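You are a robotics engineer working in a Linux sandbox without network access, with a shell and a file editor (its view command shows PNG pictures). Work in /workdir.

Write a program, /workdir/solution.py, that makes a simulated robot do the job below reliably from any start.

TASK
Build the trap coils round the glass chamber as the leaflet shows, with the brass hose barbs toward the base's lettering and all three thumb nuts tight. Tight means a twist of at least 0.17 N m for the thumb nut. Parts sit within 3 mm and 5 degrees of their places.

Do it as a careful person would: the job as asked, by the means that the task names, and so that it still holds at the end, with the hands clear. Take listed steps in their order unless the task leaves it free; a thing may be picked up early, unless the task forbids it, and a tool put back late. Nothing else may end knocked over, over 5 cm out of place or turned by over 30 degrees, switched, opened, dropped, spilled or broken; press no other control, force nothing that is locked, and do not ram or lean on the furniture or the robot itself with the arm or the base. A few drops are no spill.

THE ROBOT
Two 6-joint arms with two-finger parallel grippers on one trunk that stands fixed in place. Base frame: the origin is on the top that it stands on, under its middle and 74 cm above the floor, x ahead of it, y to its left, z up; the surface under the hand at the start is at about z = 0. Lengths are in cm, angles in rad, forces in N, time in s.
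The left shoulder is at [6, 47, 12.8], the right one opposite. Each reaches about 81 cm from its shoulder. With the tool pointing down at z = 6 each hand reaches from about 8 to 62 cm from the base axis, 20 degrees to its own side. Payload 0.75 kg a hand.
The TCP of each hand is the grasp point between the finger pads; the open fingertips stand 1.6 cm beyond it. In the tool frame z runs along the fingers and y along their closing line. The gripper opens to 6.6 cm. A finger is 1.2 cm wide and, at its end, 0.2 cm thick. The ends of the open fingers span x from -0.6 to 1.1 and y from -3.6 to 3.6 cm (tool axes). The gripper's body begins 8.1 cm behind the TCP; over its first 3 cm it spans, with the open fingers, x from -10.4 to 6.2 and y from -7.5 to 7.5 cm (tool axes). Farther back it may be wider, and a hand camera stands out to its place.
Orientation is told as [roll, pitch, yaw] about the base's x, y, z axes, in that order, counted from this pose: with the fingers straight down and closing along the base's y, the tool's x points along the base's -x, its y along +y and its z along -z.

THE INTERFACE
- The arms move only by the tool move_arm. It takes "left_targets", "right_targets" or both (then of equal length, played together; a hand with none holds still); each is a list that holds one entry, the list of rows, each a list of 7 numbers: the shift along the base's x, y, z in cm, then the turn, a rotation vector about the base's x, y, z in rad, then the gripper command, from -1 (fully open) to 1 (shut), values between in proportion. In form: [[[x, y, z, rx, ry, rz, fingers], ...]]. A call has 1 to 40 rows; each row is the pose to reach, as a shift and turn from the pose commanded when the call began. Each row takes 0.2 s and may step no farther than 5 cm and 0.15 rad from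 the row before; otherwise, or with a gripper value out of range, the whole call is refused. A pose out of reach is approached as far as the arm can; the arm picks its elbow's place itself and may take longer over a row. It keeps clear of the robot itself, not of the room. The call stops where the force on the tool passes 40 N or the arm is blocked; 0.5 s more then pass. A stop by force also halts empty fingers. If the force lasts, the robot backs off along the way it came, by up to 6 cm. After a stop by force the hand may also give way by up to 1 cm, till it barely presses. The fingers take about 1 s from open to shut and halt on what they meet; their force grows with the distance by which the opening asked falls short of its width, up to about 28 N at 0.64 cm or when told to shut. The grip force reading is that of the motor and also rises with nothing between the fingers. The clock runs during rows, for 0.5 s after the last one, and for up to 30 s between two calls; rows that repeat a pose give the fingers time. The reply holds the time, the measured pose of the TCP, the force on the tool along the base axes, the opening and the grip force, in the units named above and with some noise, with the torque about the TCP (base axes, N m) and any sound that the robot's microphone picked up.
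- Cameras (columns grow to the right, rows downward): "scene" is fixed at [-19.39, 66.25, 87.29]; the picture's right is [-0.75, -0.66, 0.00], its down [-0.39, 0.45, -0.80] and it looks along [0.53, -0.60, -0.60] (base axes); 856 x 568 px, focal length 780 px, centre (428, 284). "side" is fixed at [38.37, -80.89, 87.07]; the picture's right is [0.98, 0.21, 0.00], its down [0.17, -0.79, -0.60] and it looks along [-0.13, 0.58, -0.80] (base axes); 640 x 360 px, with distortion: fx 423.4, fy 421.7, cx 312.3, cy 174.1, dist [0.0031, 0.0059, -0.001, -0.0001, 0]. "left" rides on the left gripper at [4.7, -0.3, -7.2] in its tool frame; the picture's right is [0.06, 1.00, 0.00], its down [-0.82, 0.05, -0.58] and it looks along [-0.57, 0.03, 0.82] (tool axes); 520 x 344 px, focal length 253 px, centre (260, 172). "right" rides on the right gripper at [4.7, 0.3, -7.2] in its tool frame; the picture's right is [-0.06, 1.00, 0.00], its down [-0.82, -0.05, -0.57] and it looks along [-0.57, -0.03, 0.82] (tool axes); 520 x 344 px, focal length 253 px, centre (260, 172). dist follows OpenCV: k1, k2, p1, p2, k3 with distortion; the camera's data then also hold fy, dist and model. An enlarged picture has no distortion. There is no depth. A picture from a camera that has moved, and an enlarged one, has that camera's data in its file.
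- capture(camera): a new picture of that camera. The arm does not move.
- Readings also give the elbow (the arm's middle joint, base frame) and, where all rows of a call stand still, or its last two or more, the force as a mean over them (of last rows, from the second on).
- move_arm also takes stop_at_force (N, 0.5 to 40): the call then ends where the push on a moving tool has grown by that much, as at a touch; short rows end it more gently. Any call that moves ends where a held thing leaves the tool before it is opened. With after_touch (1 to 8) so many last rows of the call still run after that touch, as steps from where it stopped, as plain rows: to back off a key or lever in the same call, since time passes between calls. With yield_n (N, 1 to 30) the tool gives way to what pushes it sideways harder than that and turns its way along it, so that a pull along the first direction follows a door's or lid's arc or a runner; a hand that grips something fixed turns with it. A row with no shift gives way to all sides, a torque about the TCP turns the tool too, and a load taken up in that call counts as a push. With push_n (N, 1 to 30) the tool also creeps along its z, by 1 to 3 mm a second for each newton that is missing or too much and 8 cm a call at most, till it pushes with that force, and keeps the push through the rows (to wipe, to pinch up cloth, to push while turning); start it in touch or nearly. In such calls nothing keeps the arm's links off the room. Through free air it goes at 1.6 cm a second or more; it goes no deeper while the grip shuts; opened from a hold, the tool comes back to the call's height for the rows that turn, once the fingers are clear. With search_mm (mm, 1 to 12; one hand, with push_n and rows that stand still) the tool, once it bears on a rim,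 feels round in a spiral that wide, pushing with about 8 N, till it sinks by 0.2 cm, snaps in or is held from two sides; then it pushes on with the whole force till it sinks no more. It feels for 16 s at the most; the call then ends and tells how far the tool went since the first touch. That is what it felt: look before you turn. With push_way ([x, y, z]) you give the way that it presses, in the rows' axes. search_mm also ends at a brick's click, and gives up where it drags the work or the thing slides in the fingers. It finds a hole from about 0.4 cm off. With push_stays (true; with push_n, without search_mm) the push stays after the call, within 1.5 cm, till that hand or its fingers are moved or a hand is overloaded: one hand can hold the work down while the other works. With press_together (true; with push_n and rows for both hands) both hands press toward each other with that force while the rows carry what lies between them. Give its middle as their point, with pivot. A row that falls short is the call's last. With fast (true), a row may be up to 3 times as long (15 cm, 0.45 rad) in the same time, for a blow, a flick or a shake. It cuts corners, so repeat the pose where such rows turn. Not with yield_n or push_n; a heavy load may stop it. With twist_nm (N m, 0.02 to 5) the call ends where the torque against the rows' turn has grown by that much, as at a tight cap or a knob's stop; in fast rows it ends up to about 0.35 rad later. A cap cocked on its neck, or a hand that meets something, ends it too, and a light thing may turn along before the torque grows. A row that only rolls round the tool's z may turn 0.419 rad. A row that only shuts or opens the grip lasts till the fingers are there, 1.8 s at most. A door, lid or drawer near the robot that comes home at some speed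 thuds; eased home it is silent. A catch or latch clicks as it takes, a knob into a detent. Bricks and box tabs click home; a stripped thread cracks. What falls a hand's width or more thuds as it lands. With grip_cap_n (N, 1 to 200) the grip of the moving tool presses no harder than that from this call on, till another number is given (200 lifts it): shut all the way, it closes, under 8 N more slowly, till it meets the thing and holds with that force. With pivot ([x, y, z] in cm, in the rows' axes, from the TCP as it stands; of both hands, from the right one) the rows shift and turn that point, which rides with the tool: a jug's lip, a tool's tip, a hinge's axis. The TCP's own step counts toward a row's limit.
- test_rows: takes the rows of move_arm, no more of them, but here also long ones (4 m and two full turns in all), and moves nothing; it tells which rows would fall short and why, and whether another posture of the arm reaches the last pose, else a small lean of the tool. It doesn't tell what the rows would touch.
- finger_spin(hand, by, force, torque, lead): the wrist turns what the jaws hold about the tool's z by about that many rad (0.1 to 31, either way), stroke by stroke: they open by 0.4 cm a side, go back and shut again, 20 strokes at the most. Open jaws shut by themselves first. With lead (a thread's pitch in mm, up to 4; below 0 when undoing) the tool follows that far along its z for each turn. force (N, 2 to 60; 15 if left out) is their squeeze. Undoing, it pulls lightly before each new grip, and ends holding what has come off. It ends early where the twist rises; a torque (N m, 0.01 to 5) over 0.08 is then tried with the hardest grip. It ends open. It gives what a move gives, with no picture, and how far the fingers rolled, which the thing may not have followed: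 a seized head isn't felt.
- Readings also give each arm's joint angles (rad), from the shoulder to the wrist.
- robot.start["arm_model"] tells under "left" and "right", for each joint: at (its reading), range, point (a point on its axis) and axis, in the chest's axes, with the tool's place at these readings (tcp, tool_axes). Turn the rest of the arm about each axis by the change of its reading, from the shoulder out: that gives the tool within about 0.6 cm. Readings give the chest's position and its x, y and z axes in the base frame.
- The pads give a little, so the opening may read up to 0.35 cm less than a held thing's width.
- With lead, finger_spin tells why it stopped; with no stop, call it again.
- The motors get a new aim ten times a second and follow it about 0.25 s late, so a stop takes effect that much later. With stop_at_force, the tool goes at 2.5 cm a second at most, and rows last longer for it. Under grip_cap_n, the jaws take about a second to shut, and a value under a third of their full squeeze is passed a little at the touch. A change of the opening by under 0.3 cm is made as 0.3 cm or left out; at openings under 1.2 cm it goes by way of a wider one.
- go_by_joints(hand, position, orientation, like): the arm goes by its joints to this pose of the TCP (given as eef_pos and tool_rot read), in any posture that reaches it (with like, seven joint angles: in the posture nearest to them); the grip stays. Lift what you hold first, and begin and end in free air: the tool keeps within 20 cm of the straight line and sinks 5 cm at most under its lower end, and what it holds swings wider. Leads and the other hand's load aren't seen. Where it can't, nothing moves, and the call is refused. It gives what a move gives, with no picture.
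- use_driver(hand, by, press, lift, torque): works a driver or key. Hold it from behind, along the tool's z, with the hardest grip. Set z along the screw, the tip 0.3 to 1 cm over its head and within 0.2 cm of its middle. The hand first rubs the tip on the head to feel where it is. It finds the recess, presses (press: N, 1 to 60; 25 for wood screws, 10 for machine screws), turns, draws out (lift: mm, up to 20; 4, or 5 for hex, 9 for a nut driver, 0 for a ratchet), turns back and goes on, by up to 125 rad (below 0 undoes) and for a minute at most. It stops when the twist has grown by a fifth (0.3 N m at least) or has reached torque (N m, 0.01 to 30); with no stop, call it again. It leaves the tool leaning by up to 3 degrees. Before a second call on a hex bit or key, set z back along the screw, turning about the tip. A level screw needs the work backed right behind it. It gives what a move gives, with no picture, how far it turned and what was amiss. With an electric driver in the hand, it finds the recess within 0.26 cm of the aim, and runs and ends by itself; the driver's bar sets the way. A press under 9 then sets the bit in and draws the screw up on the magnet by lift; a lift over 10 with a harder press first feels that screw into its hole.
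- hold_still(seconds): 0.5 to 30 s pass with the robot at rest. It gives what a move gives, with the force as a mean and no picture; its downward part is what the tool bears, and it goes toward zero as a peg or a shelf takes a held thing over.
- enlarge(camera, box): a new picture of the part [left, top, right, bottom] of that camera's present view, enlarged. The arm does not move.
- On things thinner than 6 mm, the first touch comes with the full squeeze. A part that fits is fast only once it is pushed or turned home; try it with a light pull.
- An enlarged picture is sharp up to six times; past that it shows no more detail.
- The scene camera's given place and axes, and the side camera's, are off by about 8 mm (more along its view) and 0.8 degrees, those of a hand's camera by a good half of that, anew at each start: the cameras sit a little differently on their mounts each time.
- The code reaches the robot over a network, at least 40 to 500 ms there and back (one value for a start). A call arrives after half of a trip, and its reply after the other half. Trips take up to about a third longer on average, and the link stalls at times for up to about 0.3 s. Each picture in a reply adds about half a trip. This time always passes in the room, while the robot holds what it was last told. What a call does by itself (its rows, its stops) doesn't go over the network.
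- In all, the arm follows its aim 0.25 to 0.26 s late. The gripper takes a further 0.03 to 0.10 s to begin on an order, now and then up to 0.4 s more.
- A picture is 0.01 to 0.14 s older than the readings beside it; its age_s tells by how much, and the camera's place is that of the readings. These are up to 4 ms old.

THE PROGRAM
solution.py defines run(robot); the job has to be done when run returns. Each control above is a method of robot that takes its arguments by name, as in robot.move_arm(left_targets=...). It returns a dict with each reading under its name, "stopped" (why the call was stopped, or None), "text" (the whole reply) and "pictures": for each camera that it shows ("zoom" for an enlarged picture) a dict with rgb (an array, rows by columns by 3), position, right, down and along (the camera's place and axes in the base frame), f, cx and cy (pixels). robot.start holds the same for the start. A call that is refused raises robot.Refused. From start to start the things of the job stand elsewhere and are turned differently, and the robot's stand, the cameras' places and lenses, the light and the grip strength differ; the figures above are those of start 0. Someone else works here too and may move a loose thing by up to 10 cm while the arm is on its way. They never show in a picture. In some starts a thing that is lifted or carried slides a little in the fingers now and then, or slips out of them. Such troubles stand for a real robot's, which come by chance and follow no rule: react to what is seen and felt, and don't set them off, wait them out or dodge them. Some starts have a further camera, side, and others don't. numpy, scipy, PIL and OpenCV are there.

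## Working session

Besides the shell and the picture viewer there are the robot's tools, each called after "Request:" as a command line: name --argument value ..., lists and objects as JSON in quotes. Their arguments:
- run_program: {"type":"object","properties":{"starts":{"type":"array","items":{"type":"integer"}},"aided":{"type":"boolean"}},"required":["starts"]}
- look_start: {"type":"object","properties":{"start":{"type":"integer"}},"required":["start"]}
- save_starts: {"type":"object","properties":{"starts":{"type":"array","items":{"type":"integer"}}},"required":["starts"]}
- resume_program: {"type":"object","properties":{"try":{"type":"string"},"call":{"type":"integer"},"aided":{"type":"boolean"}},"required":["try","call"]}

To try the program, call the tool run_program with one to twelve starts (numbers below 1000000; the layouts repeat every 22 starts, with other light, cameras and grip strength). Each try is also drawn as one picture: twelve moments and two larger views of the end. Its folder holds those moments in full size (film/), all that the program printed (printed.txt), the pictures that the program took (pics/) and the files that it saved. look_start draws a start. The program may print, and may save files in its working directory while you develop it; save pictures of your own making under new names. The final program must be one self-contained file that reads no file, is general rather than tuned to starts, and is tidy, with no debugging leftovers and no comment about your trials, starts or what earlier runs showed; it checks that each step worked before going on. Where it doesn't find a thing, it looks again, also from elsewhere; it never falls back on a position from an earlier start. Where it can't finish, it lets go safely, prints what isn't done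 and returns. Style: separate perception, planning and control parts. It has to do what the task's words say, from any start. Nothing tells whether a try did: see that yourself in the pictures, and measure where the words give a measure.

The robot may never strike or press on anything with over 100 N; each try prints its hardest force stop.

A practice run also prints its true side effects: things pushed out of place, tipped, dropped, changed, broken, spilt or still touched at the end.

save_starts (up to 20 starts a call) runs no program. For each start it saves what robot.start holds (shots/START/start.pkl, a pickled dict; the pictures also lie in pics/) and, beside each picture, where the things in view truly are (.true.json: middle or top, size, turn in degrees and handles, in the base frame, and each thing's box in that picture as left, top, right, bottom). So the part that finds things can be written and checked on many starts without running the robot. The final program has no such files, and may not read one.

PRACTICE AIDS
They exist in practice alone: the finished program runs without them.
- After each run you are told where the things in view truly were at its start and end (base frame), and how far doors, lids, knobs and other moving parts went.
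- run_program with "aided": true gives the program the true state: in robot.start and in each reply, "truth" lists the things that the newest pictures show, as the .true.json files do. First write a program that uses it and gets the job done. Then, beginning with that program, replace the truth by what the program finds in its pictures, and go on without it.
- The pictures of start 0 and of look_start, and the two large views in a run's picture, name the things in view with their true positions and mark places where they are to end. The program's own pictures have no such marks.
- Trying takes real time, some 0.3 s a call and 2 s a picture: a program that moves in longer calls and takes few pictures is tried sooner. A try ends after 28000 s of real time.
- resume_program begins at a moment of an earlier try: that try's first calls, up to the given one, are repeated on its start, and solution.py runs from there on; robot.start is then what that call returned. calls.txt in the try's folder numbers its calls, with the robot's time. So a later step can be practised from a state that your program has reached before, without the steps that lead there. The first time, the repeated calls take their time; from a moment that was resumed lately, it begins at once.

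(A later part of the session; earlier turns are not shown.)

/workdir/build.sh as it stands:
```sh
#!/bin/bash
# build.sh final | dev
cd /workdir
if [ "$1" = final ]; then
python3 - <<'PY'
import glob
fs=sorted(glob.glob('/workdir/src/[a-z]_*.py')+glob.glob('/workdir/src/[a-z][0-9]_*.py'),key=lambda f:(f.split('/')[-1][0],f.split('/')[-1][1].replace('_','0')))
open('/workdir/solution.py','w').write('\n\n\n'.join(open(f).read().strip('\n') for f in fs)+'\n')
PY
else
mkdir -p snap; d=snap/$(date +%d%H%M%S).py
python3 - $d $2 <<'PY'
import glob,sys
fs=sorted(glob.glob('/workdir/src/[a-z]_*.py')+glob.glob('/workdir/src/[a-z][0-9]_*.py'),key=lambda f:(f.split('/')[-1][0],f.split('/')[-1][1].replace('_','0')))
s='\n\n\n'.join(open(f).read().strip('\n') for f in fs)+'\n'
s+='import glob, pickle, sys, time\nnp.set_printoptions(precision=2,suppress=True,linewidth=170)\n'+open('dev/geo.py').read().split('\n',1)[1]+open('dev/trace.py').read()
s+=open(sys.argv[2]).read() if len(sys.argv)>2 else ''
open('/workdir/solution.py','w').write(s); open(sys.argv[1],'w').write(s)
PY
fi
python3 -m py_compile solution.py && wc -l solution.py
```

Request:
run_program --starts '[18,28,40,41,44,45,50,52,54,55,57,60]'

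```text
start 18: the program ran to its end; ended at 1427 s after 810 calls; force stops 0; side effects: none; picture: runs/032_start18/film.png
truly, at the start (base frame, cm): cooling plate middle [20.6, -6.3, 0.5], turned 170.0 degrees; magnet coil middle [45.0, 2.4, 0.9], turned -81.0 degrees; cooling plate middle [13.8, -25.7, 0.5], turned 102.0 degrees; magnet coil middle [43.1, -35.8, 0.9], turned 145.0 degrees; glass trap chamber middle [44.0, -46.2, 3.5], turned -95.0 degrees; spacer middle [30.3, 5.8, 1.8], turned -142.0 degrees; spacer middle [34.9, 8.5, 1.8], turned -12.0 degrees; spacer middle [47.0, -13.9, 1.8], turned 144.0 degrees; thumb nut middle [19.2, -37.7, 0.7], turned -4.0 degrees; thumb nut middle [51.9, -52.2, 0.7], turned 132.0 degrees; thumb nut middle [31.1, -37.0, 0.7], turned -168.0 degrees; heater sleeve middle [35.8, 47.8, 2.9], turned -90.0 degrees; narrow shield tube middle [45.8, 50.3, 4.5], turned -90.0 degrees; wide shield lid middle [28.8, 57.3, 0.8], turned -90.0 degrees; swab tube middle [31.3, -66.0, 4.9], turned -90.0 degrees; dropper bottle middle [38.3, -66.0, 4.5], turned -90.0 degrees
truly, at the end (base frame, cm): cooling plate middle [34.8, -18.8, 1.5], turned -90.0 degrees; magnet coil middle [34.3, -17.9, 8.3], turned 30.0 degrees; cooling plate middle [34.9, -18.8, 9.7], turned -90.0 degrees; magnet coil middle [34.4, -19.6, 2.9], turned 150.0 degrees; glass trap chamber middle [34.8, -18.7, 4.5], turned -35.0 degrees; spacer middle [40.1, -18.8, 5.6], turned -156.0 degrees; spacer middle [32.3, -23.2, 5.6], turned -23.0 degrees; spacer middle [32.2, -14.2, 5.6], turned 24.0 degrees; thumb nut middle [32.2, -14.2, 10.8], turned -11.0 degrees; thumb nut middle [32.2, -23.2, 10.8], turned 0.0 degrees; thumb nut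 middle [40.0, -18.7, 10.8], turned -145.0 degrees; heater sleeve middle [35.8, 47.8, 2.9], turned -90.0 degrees; narrow shield tube middle [45.8, 50.3, 4.5], turned -90.0 degrees; wide shield lid middle [28.8, 57.3, 0.8], turned -90.0 degrees; swab tube middle [31.3, -66.0, 4.9], turned -90.0 degrees; lens brush middle [23.8, -66.0, 5.2], turned -90.0 degrees
thumb nut 1: twist 0.31 N m
thumb nut 2: twist 0.30 N m
thumb nut 3: twist 0.31 N m
The stack is built and its three nuts are tight.

start 28: the program ran to its end; ended at 1284 s after 743 calls; force stops 0; side effects: none; picture: runs/032_start28/film.png
truly, at the start (base frame, cm): cooling plate middle [16.5, -3.5, 0.5], turned -102.0 degrees; magnet coil middle [40.8, 0.3, 0.9], turned -8.0 degrees; cooling plate middle [15.1, -23.8, 0.5], turned -115.0 degrees; magnet coil middle [43.5, -32.9, 0.9], turned 98.0 degrees; glass trap chamber middle [27.3, -32.8, 3.5], turned 66.0 degrees; spacer middle [36.6, 9.5, 1.8], turned -67.0 degrees; spacer middle [45.9, 9.9, 1.8], turned -130.0 degrees; spacer middle [47.6, -13.4, 1.8], turned -24.0 degrees; thumb nut middle [29.0, -44.0, 0.7], turned -136.0 degrees; thumb nut middle [19.5, -48.0, 0.7], turned -34.0 degrees; thumb nut middle [56.5, -49.8, 0.7], turned 24.0 degrees; narrow shield tube middle [45.8, 50.3, 4.5], turned -90.0 degrees; heater sleeve middle [35.8, 47.8, 2.9], turned -90.0 degrees; wide shield lid middle [28.8, 57.2, 0.8], turned -90.0 degrees; leaflet middle [62.2, 35.3, 13.3], turned -90.0 degrees; copper solenoid middle [36.8, 21.8, 3.8], turned -90.0 degrees
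truly, at the end (base frame, cm): cooling plate middle [34.9, -18.8, 1.5], turned -90.0 degrees; magnet coil middle [34.3, -18.0, 2.9], turned 30.0 degrees; cooling plate middle [34.8, -18.7, 9.7], turned -90.0 degrees; magnet coil middle [35.7, -18.8, 8.3], turned -90.0 degrees; glass trap chamber middle [34.8, -18.8, 4.5], turned 96.0 degrees; spacer middle [40.1, -18.8, 5.6], turned -66.0 degrees; spacer middle [32.1, -23.2, 5.6], turned -164.0 degrees; spacer middle [32.2, -14.2, 5.6], turned -132.0 degrees; thumb nut middle [40.0, -18.7, 10.8], turned -140.0 degrees; thumb nut middle [32.2, -14.2, 10.8], turned -64.0 degrees; thumb nut middle [32.2, -23.3, 10.8], turned 57.0 degrees; narrow shield tube middle [45.8, 50.3, 4.5], turned -90.0 degrees; heater sleeve middle [35.8, 47.8, 2.9], turned -90.0 degrees; swab tube middle [31.3, -66.0, 4.9], turned -90.0 degrees; leaflet middle [62.2, 35.3, 13.3], turned -90.0 degrees; wide shield lid middle [28.8, 57.2, 0.8], turned -90.0 degrees
thumb nut 1: twist 0.33 N m
thumb nut 2: twist 0.30 N m
thumb nut 3: twist 0.31 N m
The stack is built and its three nuts are tight.

start 40: the program ran to its end; ended at 1321 s after 850 calls; force stops 0; side effects: none; picture: runs/032_start40/film.png
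truly, at the start (base frame, cm): cooling plate middle [20.6, -6.3, 0.5], turned 170.0 degrees; magnet coil middle [45.0, 2.4, 0.9], turned -81.0 degrees; cooling plate middle [13.8, -25.7, 0.5], turned 102.0 degrees; magnet coil middle [43.1, -35.8, 0.9], turned 145.0 degrees; glass trap chamber middle [44.0, -46.2, 3.5], turned -95.0 degrees; spacer middle [30.3, 5.8, 1.8], turned -142.0 degrees; spacer middle [34.9, 8.5, 1.8], turned -12.0 degrees; spacer middle [47.0, -13.9, 1.8], turned 144.0 degrees; thumb nut middle [19.2, -37.7, 0.7], turned -4.0 degrees; thumb nut middle [51.9, -52.2, 0.7], turned 132.0 degrees; thumb nut middle [31.1, -37.0, 0.7], turned -168.0 degrees; heater sleeve middle [35.8, 47.8, 2.9], turned -90.0 degrees; narrow shield tube middle [45.8, 50.3, 4.5], turned -90.0 degrees; wide shield lid middle [28.8, 57.3, 0.8], turned -90.0 degrees; vapour cell middle [27.3, 22.8, 2.5], turned -90.0 degrees; copper solenoid middle [36.8, 21.8, 3.8], turned -90.0 degrees
truly, at the end (base frame, cm): cooling plate middle [34.8, -18.7, 1.5], turned -90.0 degrees; magnet coil middle [34.3, -17.9, 8.3], turned 30.0 degrees; cooling plate middle [34.8, -18.8, 9.7], turned -90.0 degrees; magnet coil middle [34.3, -19.6, 2.9], turned 150.0 degrees; glass trap chamber middle [34.8, -18.8, 4.5], turned -34.0 degrees; spacer middle [40.0, -18.7, 5.6], turned -156.0 degrees; spacer middle [32.3, -23.2, 5.6], turned -24.0 degrees; spacer middle [32.2, -14.2, 5.6], turned 11.0 degrees; thumb nut middle [32.2, -14.2, 10.8], turned -24.0 degrees; thumb nut middle [32.2, -23.2, 10.8], turned -5.0 degrees; thumb nut middle [40.0, -18.7, 10.8], turned -149.0 degrees; heater sleeve middle [35.8, 47.8, 2.9], turned -90.0 degrees; narrow shield tube middle [45.8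, 50.3, 4.5], turned -90.0 degrees; wide shield lid middle [28.8, 57.3, 0.8], turned -90.0 degrees; swab tube middle [31.3, -66.0, 4.9], turned -90.0 degrees; lens brush middle [23.8, -66.0, 5.2], turned -90.0 degrees
thumb nut 2: the thumb nut is not where it was seen
thumb nut 1: twist 0.34 N m
thumb nut 2: twist 0.32 N m
thumb nut 3: twist 0.32 N m
The stack is built and its three nuts are tight.

start 41: the program ran to its end; ended at 1294 s after 703 calls; force stops 0; side effects: none; picture: runs/032_start41/film.png
truly, at the start (base frame, cm): cooling plate middle [30.1, -0.1, 0.5], turned -91.0 degrees; magnet coil middle [45.7, -3.2, 0.9], turned -88.0 degrees; cooling plate middle [11.8, -20.5, 0.5], turned -56.0 degrees; magnet coil middle [61.1, -51.1, 0.9], turned -128.0 degrees; glass trap chamber middle [21.9, -52.5, 3.5], turned 65.0 degrees; spacer middle [32.4, -10.8, 1.8], turned -66.0 degrees; spacer middle [31.1, 13.9, 1.8], turned 136.0 degrees; spacer middle [11.5, 0.2, 1.8], turned 52.0 degrees; thumb nut middle [38.1, -33.2, 0.7], turned 178.0 degrees; thumb nut middle [31.5, -41.2, 0.7], turned -174.0 degrees; thumb nut middle [46.1, -43.2, 0.7], turned 105.0 degrees; heater sleeve middle [35.8, 47.8, 2.9], turned -90.0 degrees; narrow shield tube middle [45.8, 50.3, 4.5], turned -90.0 degrees; wide shield lid middle [28.8, 57.2, 0.8], turned -90.0 degrees; vapour cell middle [27.3, 22.8, 2.5], turned -90.0 degrees; copper solenoid middle [36.8, 21.8, 3.8], turned -90.0 degrees
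truly, at the end (base frame, cm): cooling plate middle [34.8, -18.7, 9.7], turned -90.0 degrees; magnet coil middle [35.8, -18.8, 2.9], turned -90.0 degrees; cooling plate middle [34.8, -18.7, 1.5], turned -90.0 degrees; magnet coil middle [34.3, -19.6, 8.3], turned 150.0 degrees; glass trap chamber middle [34.8, -18.7, 4.5], turned -25.0 degrees; spacer middle [32.2, -14.2, 5.6], turned -67.0 degrees; spacer middle [32.3, -23.3, 5.6], turned 100.0 degrees; spacer middle [40.1, -18.7, 5.6], turned 69.0 degrees; thumb nut middle [32.2, -14.2, 10.8], turned -175.0 degrees; thumb nut middle [40.0, -18.7, 10.8], turned -151.0 degrees; thumb nut middle [32.2, -23.3, 10.8], turned -98.0 degrees; heater sleeve middle [35.8, 47.8, 2.9], turned -90.0 degrees; narrow shield tube middle [45.8, 50.3, 4.5], turned -90.0 degrees; wide shield lid middle [28.8, 57.2, 0.8], turned -90.0 degrees; swab tube middle [31.3, -66.0, 4.9], turned -90.0 degrees; lens brush middle [23.8, -66.0, 5.2], turned -90.0 degrees
upper coil: the coil is not where it was seen
thumb nut 1: twist 0.33 N m
thumb nut 2: twist 0.34 N m
thumb nut 3: twist 0.35 N m
The stack is built and its three nuts are tight.

start 44: the program ran to its end; ended at 1489 s after 868 calls; force stops 0; side effects: none; picture: runs/032_start44/film.png
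truly, at the start (base frame, cm): cooling plate middle [16.7, -11.2, 0.5], turned 150.0 degrees; magnet coil middle [38.4, -2.9, 0.9], turned 172.0 degrees; cooling plate middle [16.4, -30.9, 0.5], turned -80.0 degrees; magnet coil middle [45.2, -34.7, 0.9], turned -90.0 degrees; glass trap chamber middle [30.7, -27.0, 3.5], turned -97.0 degrees; spacer middle [41.4, 5.7, 1.8], turned 166.0 degrees; spacer middle [49.5, 6.9, 1.8], turned -164.0 degrees; spacer middle [49.6, -16.7, 1.8], turned 144.0 degrees; thumb nut middle [49.7, -48.7, 0.7], turned 9.0 degrees; thumb nut middle [36.6, -38.2, 0.7], turned 102.0 degrees; thumb nut middle [55.6, -47.1, 0.7], turned 87.0 degrees; heater sleeve middle [35.8, 47.8, 2.9], turned -90.0 degrees; narrow shield tube middle [45.8, 50.3, 4.5], turned -90.0 degrees; wide shield lid middle [28.8, 57.3, 0.8], turned -90.0 degrees; swab tube middle [31.3, -66.0, 4.9], turned -90.0 degrees; lens brush middle [23.8, -66.0, 5.2], turned -90.0 degrees
truly, at the end (base frame, cm): cooling plate middle [34.9, -18.7, 1.5], turned -90.0 degrees; magnet coil middle [34.3, -19.5, 2.9], turned 150.0 degrees; cooling plate middle [34.8, -18.8, 9.7], turned -90.0 degrees; magnet coil middle [35.8, -18.8, 8.3], turned -90.0 degrees; glass trap chamber middle [34.8, -18.7, 4.5], turned -82.0 degrees; spacer middle [40.0, -18.8, 5.6], turned 152.0 degrees; spacer middle [32.2, -23.3, 5.6], turned -105.0 degrees; spacer middle [32.2, -14.2, 5.6], turned 23.0 degrees; thumb nut middle [32.2, -14.2, 10.8], turned -97.0 degrees; thumb nut middle [40.0, -18.7, 10.8], turned 129.0 degrees; thumb nut middle [32.2, -23.2, 10.8], turned 112.0 degrees; heater sleeve middle [35.8, 47.8, 2.9], turned -90.0 degrees; narrow shield tube middle [45.8, 50.3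, 4.5], turned -90.0 degrees; swab tube middle [31.3, -66.0, 4.9], turned -90.0 degrees; wide shield lid middle [28.8, 57.3, 0.8], turned -90.0 degrees; lens brush middle [23.8, -66.0, 5.2], turned -90.0 degrees
thumb nut 1: twist 0.31 N m
thumb nut 2: twist 0.30 N m
thumb nut 3: twist 0.25 N m
The stack is built and its three nuts are tight.

start 45: the program ran to its end; ended at 1227 s after 668 calls; force stops 0; side effects: none; picture: runs/032_start45/film.png
truly, at the start (base frame, cm): cooling plate middle [16.6, 1.2, 0.5], turned 29.0 degrees; magnet coil middle [33.4, 0.2, 0.9], turned 177.0 degrees; cooling plate middle [35.4, -44.2, 0.5], turned 1.0 degrees; magnet coil middle [43.4, -29.6, 0.9], turned 65.0 degrees; glass trap chamber middle [19.2, -46.4, 3.5], turned 54.0 degrees; spacer middle [30.0, -29.1, 1.8], turned 125.0 degrees; spacer middle [49.8, -14.6, 1.8], turned 139.0 degrees; spacer middle [42.0, -4.4, 1.8], turned -35.0 degrees; thumb nut middle [7.9, -25.6, 0.7], turned 117.0 degrees; thumb nut middle [50.8, -46.9, 0.7], turned -110.0 degrees; thumb nut middle [22.7, -24.8, 0.7], turned 133.0 degrees; heater sleeve middle [35.8, 47.8, 2.9], turned -90.0 degrees; narrow shield tube middle [45.8, 50.3, 4.5], turned -90.0 degrees; wide shield lid middle [28.8, 57.3, 0.8], turned -90.0 degrees; vapour cell middle [27.3, 22.8, 2.5], turned -90.0 degrees; copper solenoid middle [36.8, 21.8, 3.8], turned -90.0 degrees
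truly, at the end (base frame, cm): cooling plate middle [34.8, -18.7, 1.5], turned -90.0 degrees; magnet coil middle [34.3, -19.6, 2.9], turned 150.0 degrees; cooling plate middle [34.9, -18.8, 9.7], turned -90.0 degrees; magnet coil middle [34.3, -19.6, 8.3], turned 150.0 degrees; glass trap chamber middle [34.8, -18.7, 4.5], turned 55.0 degrees; spacer middle [40.0, -18.7, 5.6], turned -113.0 degrees; spacer middle [32.2, -23.2, 5.6], turned 39.0 degrees; spacer middle [32.2, -14.3, 5.6], turned -52.0 degrees; thumb nut middle [40.0, -18.7, 10.8], turned 62.0 degrees; thumb nut middle [32.2, -23.2, 10.8], turned -69.0 degrees; thumb nut middle [32.2, -14.2, 10.8], turned -47.0 degrees; heater sleeve middle [35.8, 47.8, 2.9], turned -90.0 degrees; narrow shield tube middle [45.8, 50.3, 4.5], turned -90.0 degrees; wide shield lid middle [28.8, 57.3, 0.8], turned -90.0 degrees; swab tube middle [31.3, -66.0, 4.9], turned -90.0 degrees; lens brush middle [23.8, -66.0, 5.2], turned -90.0 degrees
thumb nut 1: twist 0.28 N m
thumb nut 2: twist 0.30 N m
thumb nut 3: twist 0.32 N m
The stack is built and its three nuts are tight.

start 50: the program ran to its end; ended at 1555 s after 826 calls; force stops 0; side effects: none; picture: runs/032_start50/film.png
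truly, at the start (base frame, cm): cooling plate middle [16.5, -3.5, 0.5], turned -102.0 degrees; magnet coil middle [40.8, 0.3, 0.9], turned -8.0 degrees; cooling plate middle [15.1, -23.8, 0.5], turned -115.0 degrees; magnet coil middle [43.6, -32.9, 0.9], turned 98.0 degrees; glass trap chamber middle [27.3, -32.8, 3.5], turned 66.0 degrees; spacer middle [36.6, 9.5, 1.8], turned -67.0 degrees; spacer middle [45.9, 9.9, 1.8], turned -130.0 degrees; spacer middle [47.6, -13.4, 1.8], turned -24.0 degrees; thumb nut middle [29.0, -44.0, 0.7], turned -136.0 degrees; thumb nut middle [19.5, -48.0, 0.7], turned -34.0 degrees; thumb nut middle [56.5, -49.8, 0.7], turned 24.0 degrees; heater sleeve middle [35.8, 47.8, 2.9], turned -90.0 degrees; narrow shield tube middle [45.8, 50.3, 4.5], turned -90.0 degrees; wide shield lid middle [28.8, 57.3, 0.8], turned -90.0 degrees; vapour cell middle [27.3, 22.8, 2.5], turned -90.0 degrees; copper solenoid middle [36.8, 21.8, 3.8], turned -90.0 degrees
truly, at the end (base frame, cm): cooling plate middle [34.8, -18.8, 1.5], turned -90.0 degrees; magnet coil middle [34.3, -17.9, 2.9], turned 30.0 degrees; cooling plate middle [34.8, -18.8, 9.7], turned -90.0 degrees; magnet coil middle [34.3, -19.6, 8.3], turned 150.0 degrees; glass trap chamber middle [34.8, -18.8, 4.5], turned 96.0 degrees; spacer middle [40.1, -18.7, 5.6], turned -67.0 degrees; spacer middle [32.2, -23.3, 5.6], turned -168.0 degrees; spacer middle [32.3, -14.2, 5.6], turned -158.0 degrees; thumb nut middle [40.0, -18.7, 10.8], turned -162.0 degrees; thumb nut middle [32.2, -14.2, 10.8], turned -67.0 degrees; thumb nut middle [32.2, -23.2, 10.8], turned 62.0 degrees; heater sleeve middle [35.8, 47.8, 2.9], turned -90.0 degrees; narrow shield tube middle [45.8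, 50.3, 4.5], turned -90.0 degrees; wide shield lid middle [28.8, 57.3, 0.8], turned -90.0 degrees; swab tube middle [31.3, -66.0, 4.9], turned -90.0 degrees; lens brush middle [23.8, -66.0, 5.2], turned -90.0 degrees
upper coil: the coil is not where it was seen
thumb nut 1: twist 0.26 N m
thumb nut 2: twist 0.27 N m
thumb nut 3: twist 0.26 N m
The stack is built and its three nuts are tight.

start 52: the program ran to its end; ended at 1396 s after 791 calls; force stops 0; side effects: none; picture: runs/032_start52/film.png
truly, at the start (base frame, cm): cooling plate middle [19.1, -8.1, 0.5], turned -67.0 degrees; magnet coil middle [42.0, -1.7, 0.9], turned 135.0 degrees; cooling plate middle [23.3, -32.7, 0.5], turned 7.0 degrees; magnet coil middle [45.4, -33.3, 0.9], turned -86.0 degrees; glass trap chamber middle [61.3, -46.2, 3.5], turned 136.0 degrees; spacer middle [24.8, 7.1, 1.8], turned 73.0 degrees; spacer middle [28.4, 7.4, 1.8], turned 14.0 degrees; spacer middle [48.6, 11.8, 1.8], turned -157.0 degrees; thumb nut middle [34.3, -48.4, 0.7], turned 30.0 degrees; thumb nut middle [45.6, -44.1, 0.7], turned -65.0 degrees; thumb nut middle [45.4, -13.3, 0.7], turned -105.0 degrees; heater sleeve middle [35.8, 47.8, 2.9], turned -90.0 degrees; narrow shield tube middle [45.8, 50.3, 4.5], turned -90.0 degrees; wide shield lid middle [28.8, 57.3, 0.8], turned -90.0 degrees; swab tube middle [31.3, -66.0, 4.9], turned -90.0 degrees; lens brush middle [23.8, -66.0, 5.2], turned -90.0 degrees
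truly, at the end (base frame, cm): cooling plate middle [34.8, -18.7, 1.5], turned -90.0 degrees; magnet coil middle [34.4, -19.6, 2.9], turned 150.0 degrees; cooling plate middle [34.8, -18.7, 9.7], turned -90.0 degrees; magnet coil middle [35.8, -18.7, 8.3], turned -90.0 degrees; glass trap chamber middle [34.8, -18.7, 4.5], turned -75.0 degrees; spacer middle [40.0, -18.8, 5.6], turned 70.0 degrees; spacer middle [32.3, -14.2, 5.6], turned -1.0 degrees; spacer middle [32.2, -23.3, 5.6], turned -157.0 degrees; thumb nut middle [32.2, -14.2, 10.8], turned -6.0 degrees; thumb nut middle [40.0, -18.7, 10.8], turned -6.0 degrees; thumb nut middle [32.2, -23.2, 10.8], turned -169.0 degrees; heater sleeve middle [35.8, 47.8, 2.9], turned -90.0 degrees; narrow shield tube middle [45.8, 50.3, 4.5], turned -90.0 degrees; swab tube middle [31.3, -66.0, 4.9], turned -90.0 degrees; wide shield lid middle [28.8, 57.3, 0.8], turned -90.0 degrees; lens brush middle [23.8, -66.0, 5.2], turned -90.0 degrees
thumb nut 1: twist 0.29 N m
thumb nut 2: twist 0.31 N m
thumb nut 3: twist 0.31 N m
The stack is built and its three nuts are tight.

start 54: the program ran to its end; ended at 1510 s after 857 calls; force stops 0; side effects: none; picture: runs/032_start54/film.png
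truly, at the start (base frame, cm): cooling plate middle [22.9, 2.0, 0.5], turned -104.0 degrees; magnet coil middle [40.0, -4.3, 0.9], turned 79.0 degrees; cooling plate middle [17.5, -23.1, 0.5], turned -107.0 degrees; magnet coil middle [40.3, -31.0, 0.9], turned 9.0 degrees; glass trap chamber middle [46.5, -20.3, 3.5], turned -100.0 degrees; spacer middle [57.6, 7.4, 1.8], turned -53.0 degrees; spacer middle [44.1, 9.2, 1.8], turned -106.0 degrees; spacer middle [35.6, 6.3, 1.8], turned 106.0 degrees; thumb nut middle [40.8, -48.6, 0.7], turned -107.0 degrees; thumb nut middle [35.5, -45.1, 0.7], turned 23.0 degrees; thumb nut middle [47.2, -41.9, 0.7], turned -129.0 degrees; narrow shield tube middle [45.8, 50.3, 4.5], turned -90.0 degrees; heater sleeve middle [35.8, 47.8, 2.9], turned -90.0 degrees; wide shield lid middle [28.8, 57.3, 0.8], turned -90.0 degrees; leaflet middle [62.2, 35.3, 13.3], turned -90.0 degrees; swab tube middle [31.3, -66.0, 4.9], turned -90.0 degrees
truly, at the end (base frame, cm): cooling plate middle [34.8, -18.7, 1.5], turned -90.0 degrees; magnet coil middle [34.3, -19.6, 2.9], turned 150.0 degrees; cooling plate middle [34.9, -18.7, 9.7], turned -90.0 degrees; magnet coil middle [34.3, -19.6, 8.3], turned 150.0 degrees; glass trap chamber middle [34.8, -18.7, 4.5], turned 81.0 degrees; spacer middle [32.2, -23.2, 5.6], turned -134.0 degrees; spacer middle [32.2, -14.2, 5.6], turned -104.0 degrees; spacer middle [40.0, -18.7, 5.6], turned 91.0 degrees; thumb nut middle [32.2, -14.2, 10.8], turned 144.0 degrees; thumb nut middle [40.0, -18.7, 10.8], turned 63.0 degrees; thumb nut middle [32.2, -23.2, 10.8], turned -4.0 degrees; heater sleeve middle [35.8, 47.8, 2.9], turned -90.0 degrees; narrow shield tube middle [45.8, 50.3, 4.5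], turned -90.0 degrees; swab tube middle [31.3, -66.0, 4.9], turned -90.0 degrees; wide shield lid middle [28.8, 57.3, 0.8], turned -90.0 degrees; lens brush middle [23.8, -66.0, 5.2], turned -90.0 degrees
lower cooling plate: the cooling plate is not where it was seen
thumb nut 1: twist 0.31 N m
thumb nut 2: twist 0.27 N m
thumb nut 3: twist 0.32 N m
The stack is built and its three nuts are tight.

start 55: the program ran to its end; ended at 1523 s after 953 calls; force stops 0; side effects: none; picture: runs/032_start55/film.png
truly, at the start (base frame, cm): cooling plate middle [25.0, 1.9, 0.5], turned -45.0 degrees; magnet coil middle [15.8, -14.7, 0.9], turned -156.0 degrees; cooling plate middle [16.9, -32.4, 0.5], turned -52.0 degrees; magnet coil middle [39.4, -55.0, 0.9], turned 146.0 degrees; glass trap chamber middle [46.3, -8.7, 3.5], turned 64.0 degrees; spacer middle [36.5, -4.6, 1.8], turned 129.0 degrees; spacer middle [39.5, -10.0, 1.8], turned 137.0 degrees; spacer middle [48.1, -18.5, 1.8], turned -97.0 degrees; thumb nut middle [46.7, -29.6, 0.7], turned 110.0 degrees; thumb nut middle [47.7, -35.0, 0.7], turned -65.0 degrees; thumb nut middle [39.3, -35.9, 0.7], turned 49.0 degrees; heater sleeve middle [35.8, 47.8, 2.9], turned -90.0 degrees; narrow shield tube middle [45.8, 50.3, 4.5], turned -90.0 degrees; wide shield lid middle [28.8, 57.3, 0.8], turned -90.0 degrees; vapour cell middle [27.3, 22.8, 2.5], turned -90.0 degrees; copper solenoid middle [36.8, 21.8, 3.8], turned -90.0 degrees
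truly, at the end (base frame, cm): cooling plate middle [34.8, -18.7, 9.7], turned -90.0 degrees; magnet coil middle [34.3, -19.6, 2.9], turned 150.0 degrees; cooling plate middle [34.9, -18.8, 1.5], turned -90.0 degrees; magnet coil middle [34.3, -19.6, 8.3], turned 150.0 degrees; glass trap chamber middle [34.8, -18.7, 4.5], turned -117.0 degrees; spacer middle [32.2, -14.2, 5.6], turned 115.0 degrees; spacer middle [40.0, -18.7, 5.6], turned 142.0 degrees; spacer middle [32.2, -23.2, 5.6], turned 158.0 degrees; thumb nut middle [32.2, -14.2, 10.8], turned -90.0 degrees; thumb nut middle [32.2, -23.2, 10.8], turned 157.0 degrees; thumb nut middle [40.0, -18.7, 10.8], turned 59.0 degrees; heater sleeve middle [35.8, 47.8, 2.9], turned -90.0 degrees; narrow shield tube middle [45.8, 50.3, 4.5], turned -90.0 degrees; wide shield lid middle [28.8, 57.3, 0.8], turned -90.0 degrees; swab tube middle [31.3, -66.0, 4.9], turned -90.0 degrees; lens brush middle [23.8, -66.0, 5.2], turned -90.0 degrees
lower cooling plate: the cooling plate is not where it was seen
thumb nut 1: twist 0.31 N m
thumb nut 2: twist 0.31 N m
thumb nut 3: twist 0.29 N m
The stack is built and its three nuts are tight.

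start 57: the program ran to its end; ended at 1322 s after 804 calls; force stops 0; side effects: none; picture: runs/032_start57/film.png
truly, at the start (base frame, cm): cooling plate middle [24.4, -5.6, 0.5], turned -128.0 degrees; magnet coil middle [44.0, 6.4, 0.9], turned -93.0 degrees; cooling plate middle [22.2, -53.5, 0.5], turned 104.0 degrees; magnet coil middle [43.7, -35.7, 0.9], turned -81.0 degrees; glass trap chamber middle [33.4, -29.7, 3.5], turned -121.0 degrees; spacer middle [35.4, 3.7, 1.8], turned -89.0 degrees; spacer middle [14.9, 6.1, 1.8], turned 81.0 degrees; spacer middle [18.3, -18.8, 1.8], turned 168.0 degrees; thumb nut middle [34.0, -35.5, 0.7], turned 152.0 degrees; thumb nut middle [22.6, -43.7, 0.7], turned -13.0 degrees; thumb nut middle [23.9, -31.9, 0.7], turned 155.0 degrees; heater sleeve middle [35.8, 47.8, 2.9], turned -90.0 degrees; narrow shield tube middle [45.8, 50.3, 4.5], turned -90.0 degrees; wide shield lid middle [28.8, 57.3, 0.8], turned -90.0 degrees; vapour cell middle [27.3, 22.8, 2.5], turned -90.0 degrees; copper solenoid middle [36.8, 21.8, 3.8], turned -90.0 degrees
truly, at the end (base frame, cm): cooling plate middle [34.9, -18.8, 1.5], turned -90.0 degrees; magnet coil middle [34.3, -19.6, 8.3], turned 150.0 degrees; cooling plate middle [34.9, -18.7, 9.7], turned -90.0 degrees; magnet coil middle [35.8, -18.7, 2.9], turned -90.0 degrees; glass trap chamber middle [34.8, -18.7, 4.5], turned -106.0 degrees; spacer middle [32.2, -23.3, 5.6], turned -109.0 degrees; spacer middle [40.0, -18.8, 5.6], turned 67.0 degrees; spacer middle [32.3, -14.2, 5.6], turned 157.0 degrees; thumb nut middle [40.0, -18.7, 10.8], turned -169.0 degrees; thumb nut middle [32.2, -23.2, 10.8], turned -17.0 degrees; thumb nut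 middle [32.2, -14.2, 10.8], turned 178.0 degrees; heater sleeve middle [35.8, 47.8, 2.9], turned -90.0 degrees; narrow shield tube middle [45.8, 50.3, 4.5], turned -90.0 degrees; wide shield lid middle [28.8, 57.3, 0.8], turned -90.0 degrees; swab tube middle [31.3, -66.0, 4.9], turned -90.0 degrees; lens brush middle [23.8, -66.0, 5.2], turned -90.0 degrees
thumb nut 1: twist 0.31 N m
thumb nut 2: twist 0.31 N m
thumb nut 3: twist 0.31 N m
The stack is built and its three nuts are tight.

start 60: the program ran to its end; ended at 1916 s after 882 calls; force stops 0; side effects: none; picture: runs/032_start60/film.png
truly, at the start (base frame, cm): cooling plate middle [18.8, -4.7, 0.5], turned -12.0 degrees; magnet coil middle [40.9, -4.5, 0.9], turned 11.0 degrees; cooling plate middle [31.6, -46.4, 0.5], turned -124.0 degrees; magnet coil middle [18.2, -22.6, 0.9], turned 85.0 degrees; glass trap chamber middle [39.2, -31.7, 3.5], turned 31.0 degrees; spacer middle [58.6, 10.1, 1.8], turned 50.0 degrees; spacer middle [30.4, 10.9, 1.8], turned 149.0 degrees; spacer middle [28.2, 4.9, 1.8], turned -141.0 degrees; thumb nut middle [44.3, -31.0, 0.7], turned 169.0 degrees; thumb nut middle [31.3, -31.4, 0.7], turned 101.0 degrees; thumb nut middle [10.3, -31.8, 0.7], turned 45.0 degrees; heater sleeve middle [35.8, 47.8, 2.9], turned -90.0 degrees; narrow shield tube middle [45.8, 50.3, 4.5], turned -90.0 degrees; wide shield lid middle [28.8, 57.2, 0.8], turned -90.0 degrees; vapour cell middle [27.3, 22.8, 2.5], turned -90.0 degrees; copper solenoid middle [36.8, 21.8, 3.8], turned -90.0 degrees
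truly, at the end (base frame, cm): cooling plate middle [34.8, -18.7, 1.5], turned -90.0 degrees; magnet coil middle [34.3, -17.9, 2.9], turned 30.0 degrees; cooling plate middle [34.9, -18.7, 9.7], turned -90.0 degrees; magnet coil middle [34.3, -17.9, 8.3], turned 30.0 degrees; glass trap chamber middle [34.8, -18.7, 4.5], turned 46.0 degrees; spacer middle [32.3, -23.2, 5.6], turned -56.0 degrees; spacer middle [32.2, -14.2, 5.6], turned 134.0 degrees; spacer middle [40.1, -18.8, 5.6], turned -156.0 degrees; thumb nut middle [32.2, -14.2, 10.8], turned -33.0 degrees; thumb nut middle [32.2, -23.3, 10.8], turned 118.0 degrees; thumb nut middle [40.0, -18.7, 10.8], turned 39.0 degrees; swab tube middle [31.3, -66.0, 4.9], turned -90.0 degrees; lens brush middle [23.8, -66.0, 5.2], turned -90.0 degrees; dropper bottle middle [38.3, -66.0, 4.5], turned -90.0 degrees; dust blower middle [15.3, -66.0, 5.8], turned -90.0 degrees; vapour cell middle [27.3, 22.8, 2.5], turned -90.0 degrees
thumb nut 1: stopped in row 8 (right hand): the held thing left the tool; the commanded pose is now the measured one
thumb nut 2: the thumb nut lies the other way up
thumb nut 1: twist 0.34 N m
thumb nut 2: twist 0.32 N m
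thumb nut 3: twist 0.35 N m
The stack is built and its three nuts are tight.
```

```bash
cd /workdir; for f in runs/032_start*/out.txt; do if grep -q LOOK_AGAIN $f; then echo "== $f"; grep -B2 -A2 LOOK_AGAIN $f | cut -c1-170; fi; done; echo; sed -n '/left the tool/,$p' runs/032_start60/out.txt | grep "TAKE\|MAP\|PRINT\|locate\|SET_DOWN\|held " | cut -c1-180 | head -40; grep -c "travel short" runs/032_start*/out.txt | cut -d: -f2 | tr '\n' ' '; grep -h "STOP" runs/032_start*/out.txt | grep -v "torque\|twist" | cut -c1-150
```

```text
== runs/032_start55/out.txt
[257]   barbs 14 [-18. -14.] [ 8.82 -4.01 -3.67]
[257]   barbs 14 [-7. 30.] [ 3.94 -7.17 -2.74]
[274] LOOK_AGAIN [array([ 2.02, -1.  , -1.  ], dtype=float32), array([ 3., -1., -1.], dtype=float32)]
[274] MAP coo0.90[-18. -14.] coo0.90[-7. 30.] spa0.88[5. 9.] thu0.87[  5. -17.] spa0.86[ 2. 14.] thu0.85[ 13. -16.] coi0.83[-19.   5.] coi0.81[  5. -35.] spa0.81[13.  0.]
[274] TAKE right cooling plate [-17.93 -13.63] cost 1.65 lean -12 part in tool [ 0.3  -3.15  1.86] q [ 66.  -1. 139. -17.  40.  84.] end [0.   0.   1.95] tests 106 103

[871]   STOP stopped in row 8 (right hand): the held thing left the tool; the commanded pose is now the [ -3.35 -12.79   5.93] [-0.4, -0.1, 0.0]
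[871] PRINT thumb nut 1: stopped in row 8 (right hand): the held thing left the tool; the commanded pose is now the measured one
[957] MAP thu0.92[-24. -13.] thu0.85[ 10. -12.] thu0.80[ -1. -11.]
[957] TAKE right thumb nut [-24.48 -13.04] cost 0.19 lean 10 part in tool [0.03 0.   1.94] q [ 71.  -1. 138.  -2.  53.  -2.] end [ 5.2  0.  10.7] tests 23 9
[983]   locate 0.83 190 [-24.47 -13.02  -0.03] moved [0.01 0.02] -0.0 tilt 0 low -0.03 d57
[990]   locate 0.86 191 [-24.5  -13.02   0.01] moved [-0.03  0.01] -0.0 tilt 0 low 0.01 d58
[1001]   held 0.94 159 [ 0.08  1.27 -0.  ] [-0.02  0.1   0.02] at [-24.5 -13.    4.1] tilt 0.9 w 2.38 d59
[1009]   held 0.90 159 [-0.33 -1.12  0.01] [-0.02 -0.01  0.05] at [ 5.26 -0.06 13.09] tilt 0.8 w 2.38 d60
[1024]   held 0.88 151 [ 0.93 -0.66  0.35] [ 0.02  0.03 -0.02] at [ 5.19 -0.   11.03] tilt 1.3 w 2.38 d61
[1206] TAKE right thumb nut [ -1.38 -10.51] cost 0.19 lean 0 part in tool [0.2 0.  1.9] q [ 32.  20. 110.  -0.  49. 152.] end [-2.6  4.5 10.7] tests 0 0
[1214]   locate 0.63 195 [ -1.37 -10.48  -0.21] moved [0.01 0.03] 0.0 tilt 0 low -0.21 d70
[1214] PRINT thumb nut 2: the thumb nut lies the other way up
[1214] TAKE right thumb nut [  9.54 -12.21] cost 0.27 lean 10 part in tool [0.03 0.   1.94] q [  24.   29.   97.   -6.   44. -152.] end [-2.6  4.5 10.7] tests 0 0
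[1230]   locate 0.82 191 [  9.5  -12.23  -0.1 ] moved [-0.04 -0.02] 0.0 tilt 0 low -0.10 d71
[1234]   locate 0.85 191 [  9.46 -12.25  -0.15] moved [-0.03 -0.02] -0.0 tilt 0 low -0.15 d72
[1245]   held 0.92 150 [-1.05  1.82  0.05] [-0.03 -0.    0.  ] at [  9.68 -12.2    3.99] tilt 2.1 w 2.35 d73
[1256]   held 0.83 153 [ 1.99 -1.01  0.31] [ 0.02  0.03 -0.  ] at [-2.6   4.61 13.3 ] tilt 2.4 w 2.35 d74
[1265]   held 0.84 155 [ 0.63 -0.5   0.07] [ 0.01  0.02 -0.01] at [-2.56  4.52 11.17] tilt 1.4 w 2.35 d75
[1438] TAKE right thumb nut [ -1.4  -10.55] cost 1.12 lean 40 part in tool [0.52 0.   0.68] q [12. 35. 99. 34. 73. 39.] end [-18.44   4.33   1.21] tests 0 0
[1445]   locate 0.84 195 [ -1.39 -10.5    1.19] moved [0.01 0.04] 147.5 tilt 180 low -0.11 d84
[1452]   locate 0.84 191 [ -1.41 -10.5    1.21] moved [-0.02  0.  ] -91.4 tilt 180 low -0.10 d85
[1465]   held 0.89 209 [ 0.24  2.06 -1.26] [ 0.06 -0.    0.24] at [ -1.47 -10.56   5.04] tilt 178.1 w 2.35 d86
[1465] SET_DOWN right
[1481]   held 0.87 206 [-1.05  0.47  1.23] [ 0.01 -0.01 -0.  ] at [-18.13   4.45   3.27] tilt 90.7 w 2.35 d87
[1500]   locate 0.72 207 [-18.09   4.52   1.18] moved [0.31 0.22] -0.9 tilt 90 low -0.03 d88
[1500] TAKE right thumb nut [-18.09   4.52] cost 1.40 lean 40 part in tool [0.9  0.   1.71] q [ 92.  18. 128. -71.  39. -57.] end [-19.   4.   0.] tests 0 0
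[1509]   locate 0.61 206 [-18.11   4.53   1.16] moved [-0.02  0.01] 0.1 tilt 90 low -0.04 d89
[1514]   locate 0.82 206 [-18.11   4.53   1.17] moved [ 0.01 -0.01] 0.0 tilt 90 low -0.03 d90
[1525]   held 0.89 161 [ 0.31 -0.68  1.53] [ 0.    0.09 -0.01] at [-18.17   4.5    5.2 ] tilt 89.1 w 2.35 d91
[1525] SET_DOWN right
[1534]   held 0.94 162 [-0.09  0.81  0.02] [-0.08  0.01 -0.16] at [-18.55   4.16   1.75] tilt 1.5 w 2.35 d92
[1552]   locate 0.82 194 [-18.82   4.14  -0.04] moved [0.13 0.16] 0.0 tilt 0 low -0.04 d93
[1552] TAKE right thumb nut [-18.82   4.14] cost 0.01 lean 0 part in tool [0.2 0.  1.9] q [ 71.  22. 108.  -1.  50.  -4.] end [-2.6 -4.5 10.7] tests 0 0
[1557]   locate 0.84 195 [-18.82   4.13  -0.03] moved [ 0.   -0.01] -0.0 tilt 0 low -0.03 d94
[1562]   locate 0.88 193 [-18.84   4.12  -0.  ] moved [-0.02 -0.01] -0.0 tilt 0 low -0.00 d95
[1574]   held 0.87 137 [-0.4  -0.02 -0.02] [0.12 0.07 0.02] at [-18.84   4.12   4.03] tilt 0.6 w 2.35 d96
[1581]   held 0.89 137 [ 1.11  0.13 -0.  ] [0.   0.02 0.02] at [-2.62 -4.51 13.24] tilt 1.2 w 2.35 d97
[1591]   held 0.98 131 [-0.2   0.16  0.  ] [ 0.   -0.01 -0.02] at [-2.62 -4.47 11.05] tilt 0.9 w 2.35 d98
[1810] PRINT thumb nut 1: twist 0.34 N m
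[1861] PRINT thumb nut 2: twist 0.32 N m
0 0 0 0 1 0 0 1 1 1 0 2 [871]   STOP stopped in row 8 (right hand): the held thing left the tool; the commanded pose is now the [ -3.35 -12.79   5.93] [-0.4, -0.1, 0.0]
```

```bash
cd /workdir && ./build.sh final && awk 'length>120' solution.py | wc -l && grep -n "open(\|pickle\|truth\|import " solution.py && cp solution.py snap/final_033.py && md5sum solution.py
```

```text
2192 solution.py
0
7:import contextlib
8:import copy
9:import itertools
11:import cv2
12:import numpy as np
13:from scipy.ndimage import distance_transform_edt, gaussian_filter1d, map_coordinates
14:from scipy.spatial import ConvexHull
15:from scipy.spatial.transform import Rotation
6b28184e2e0e1871bcf744250cbcbb6e  solution.py
```

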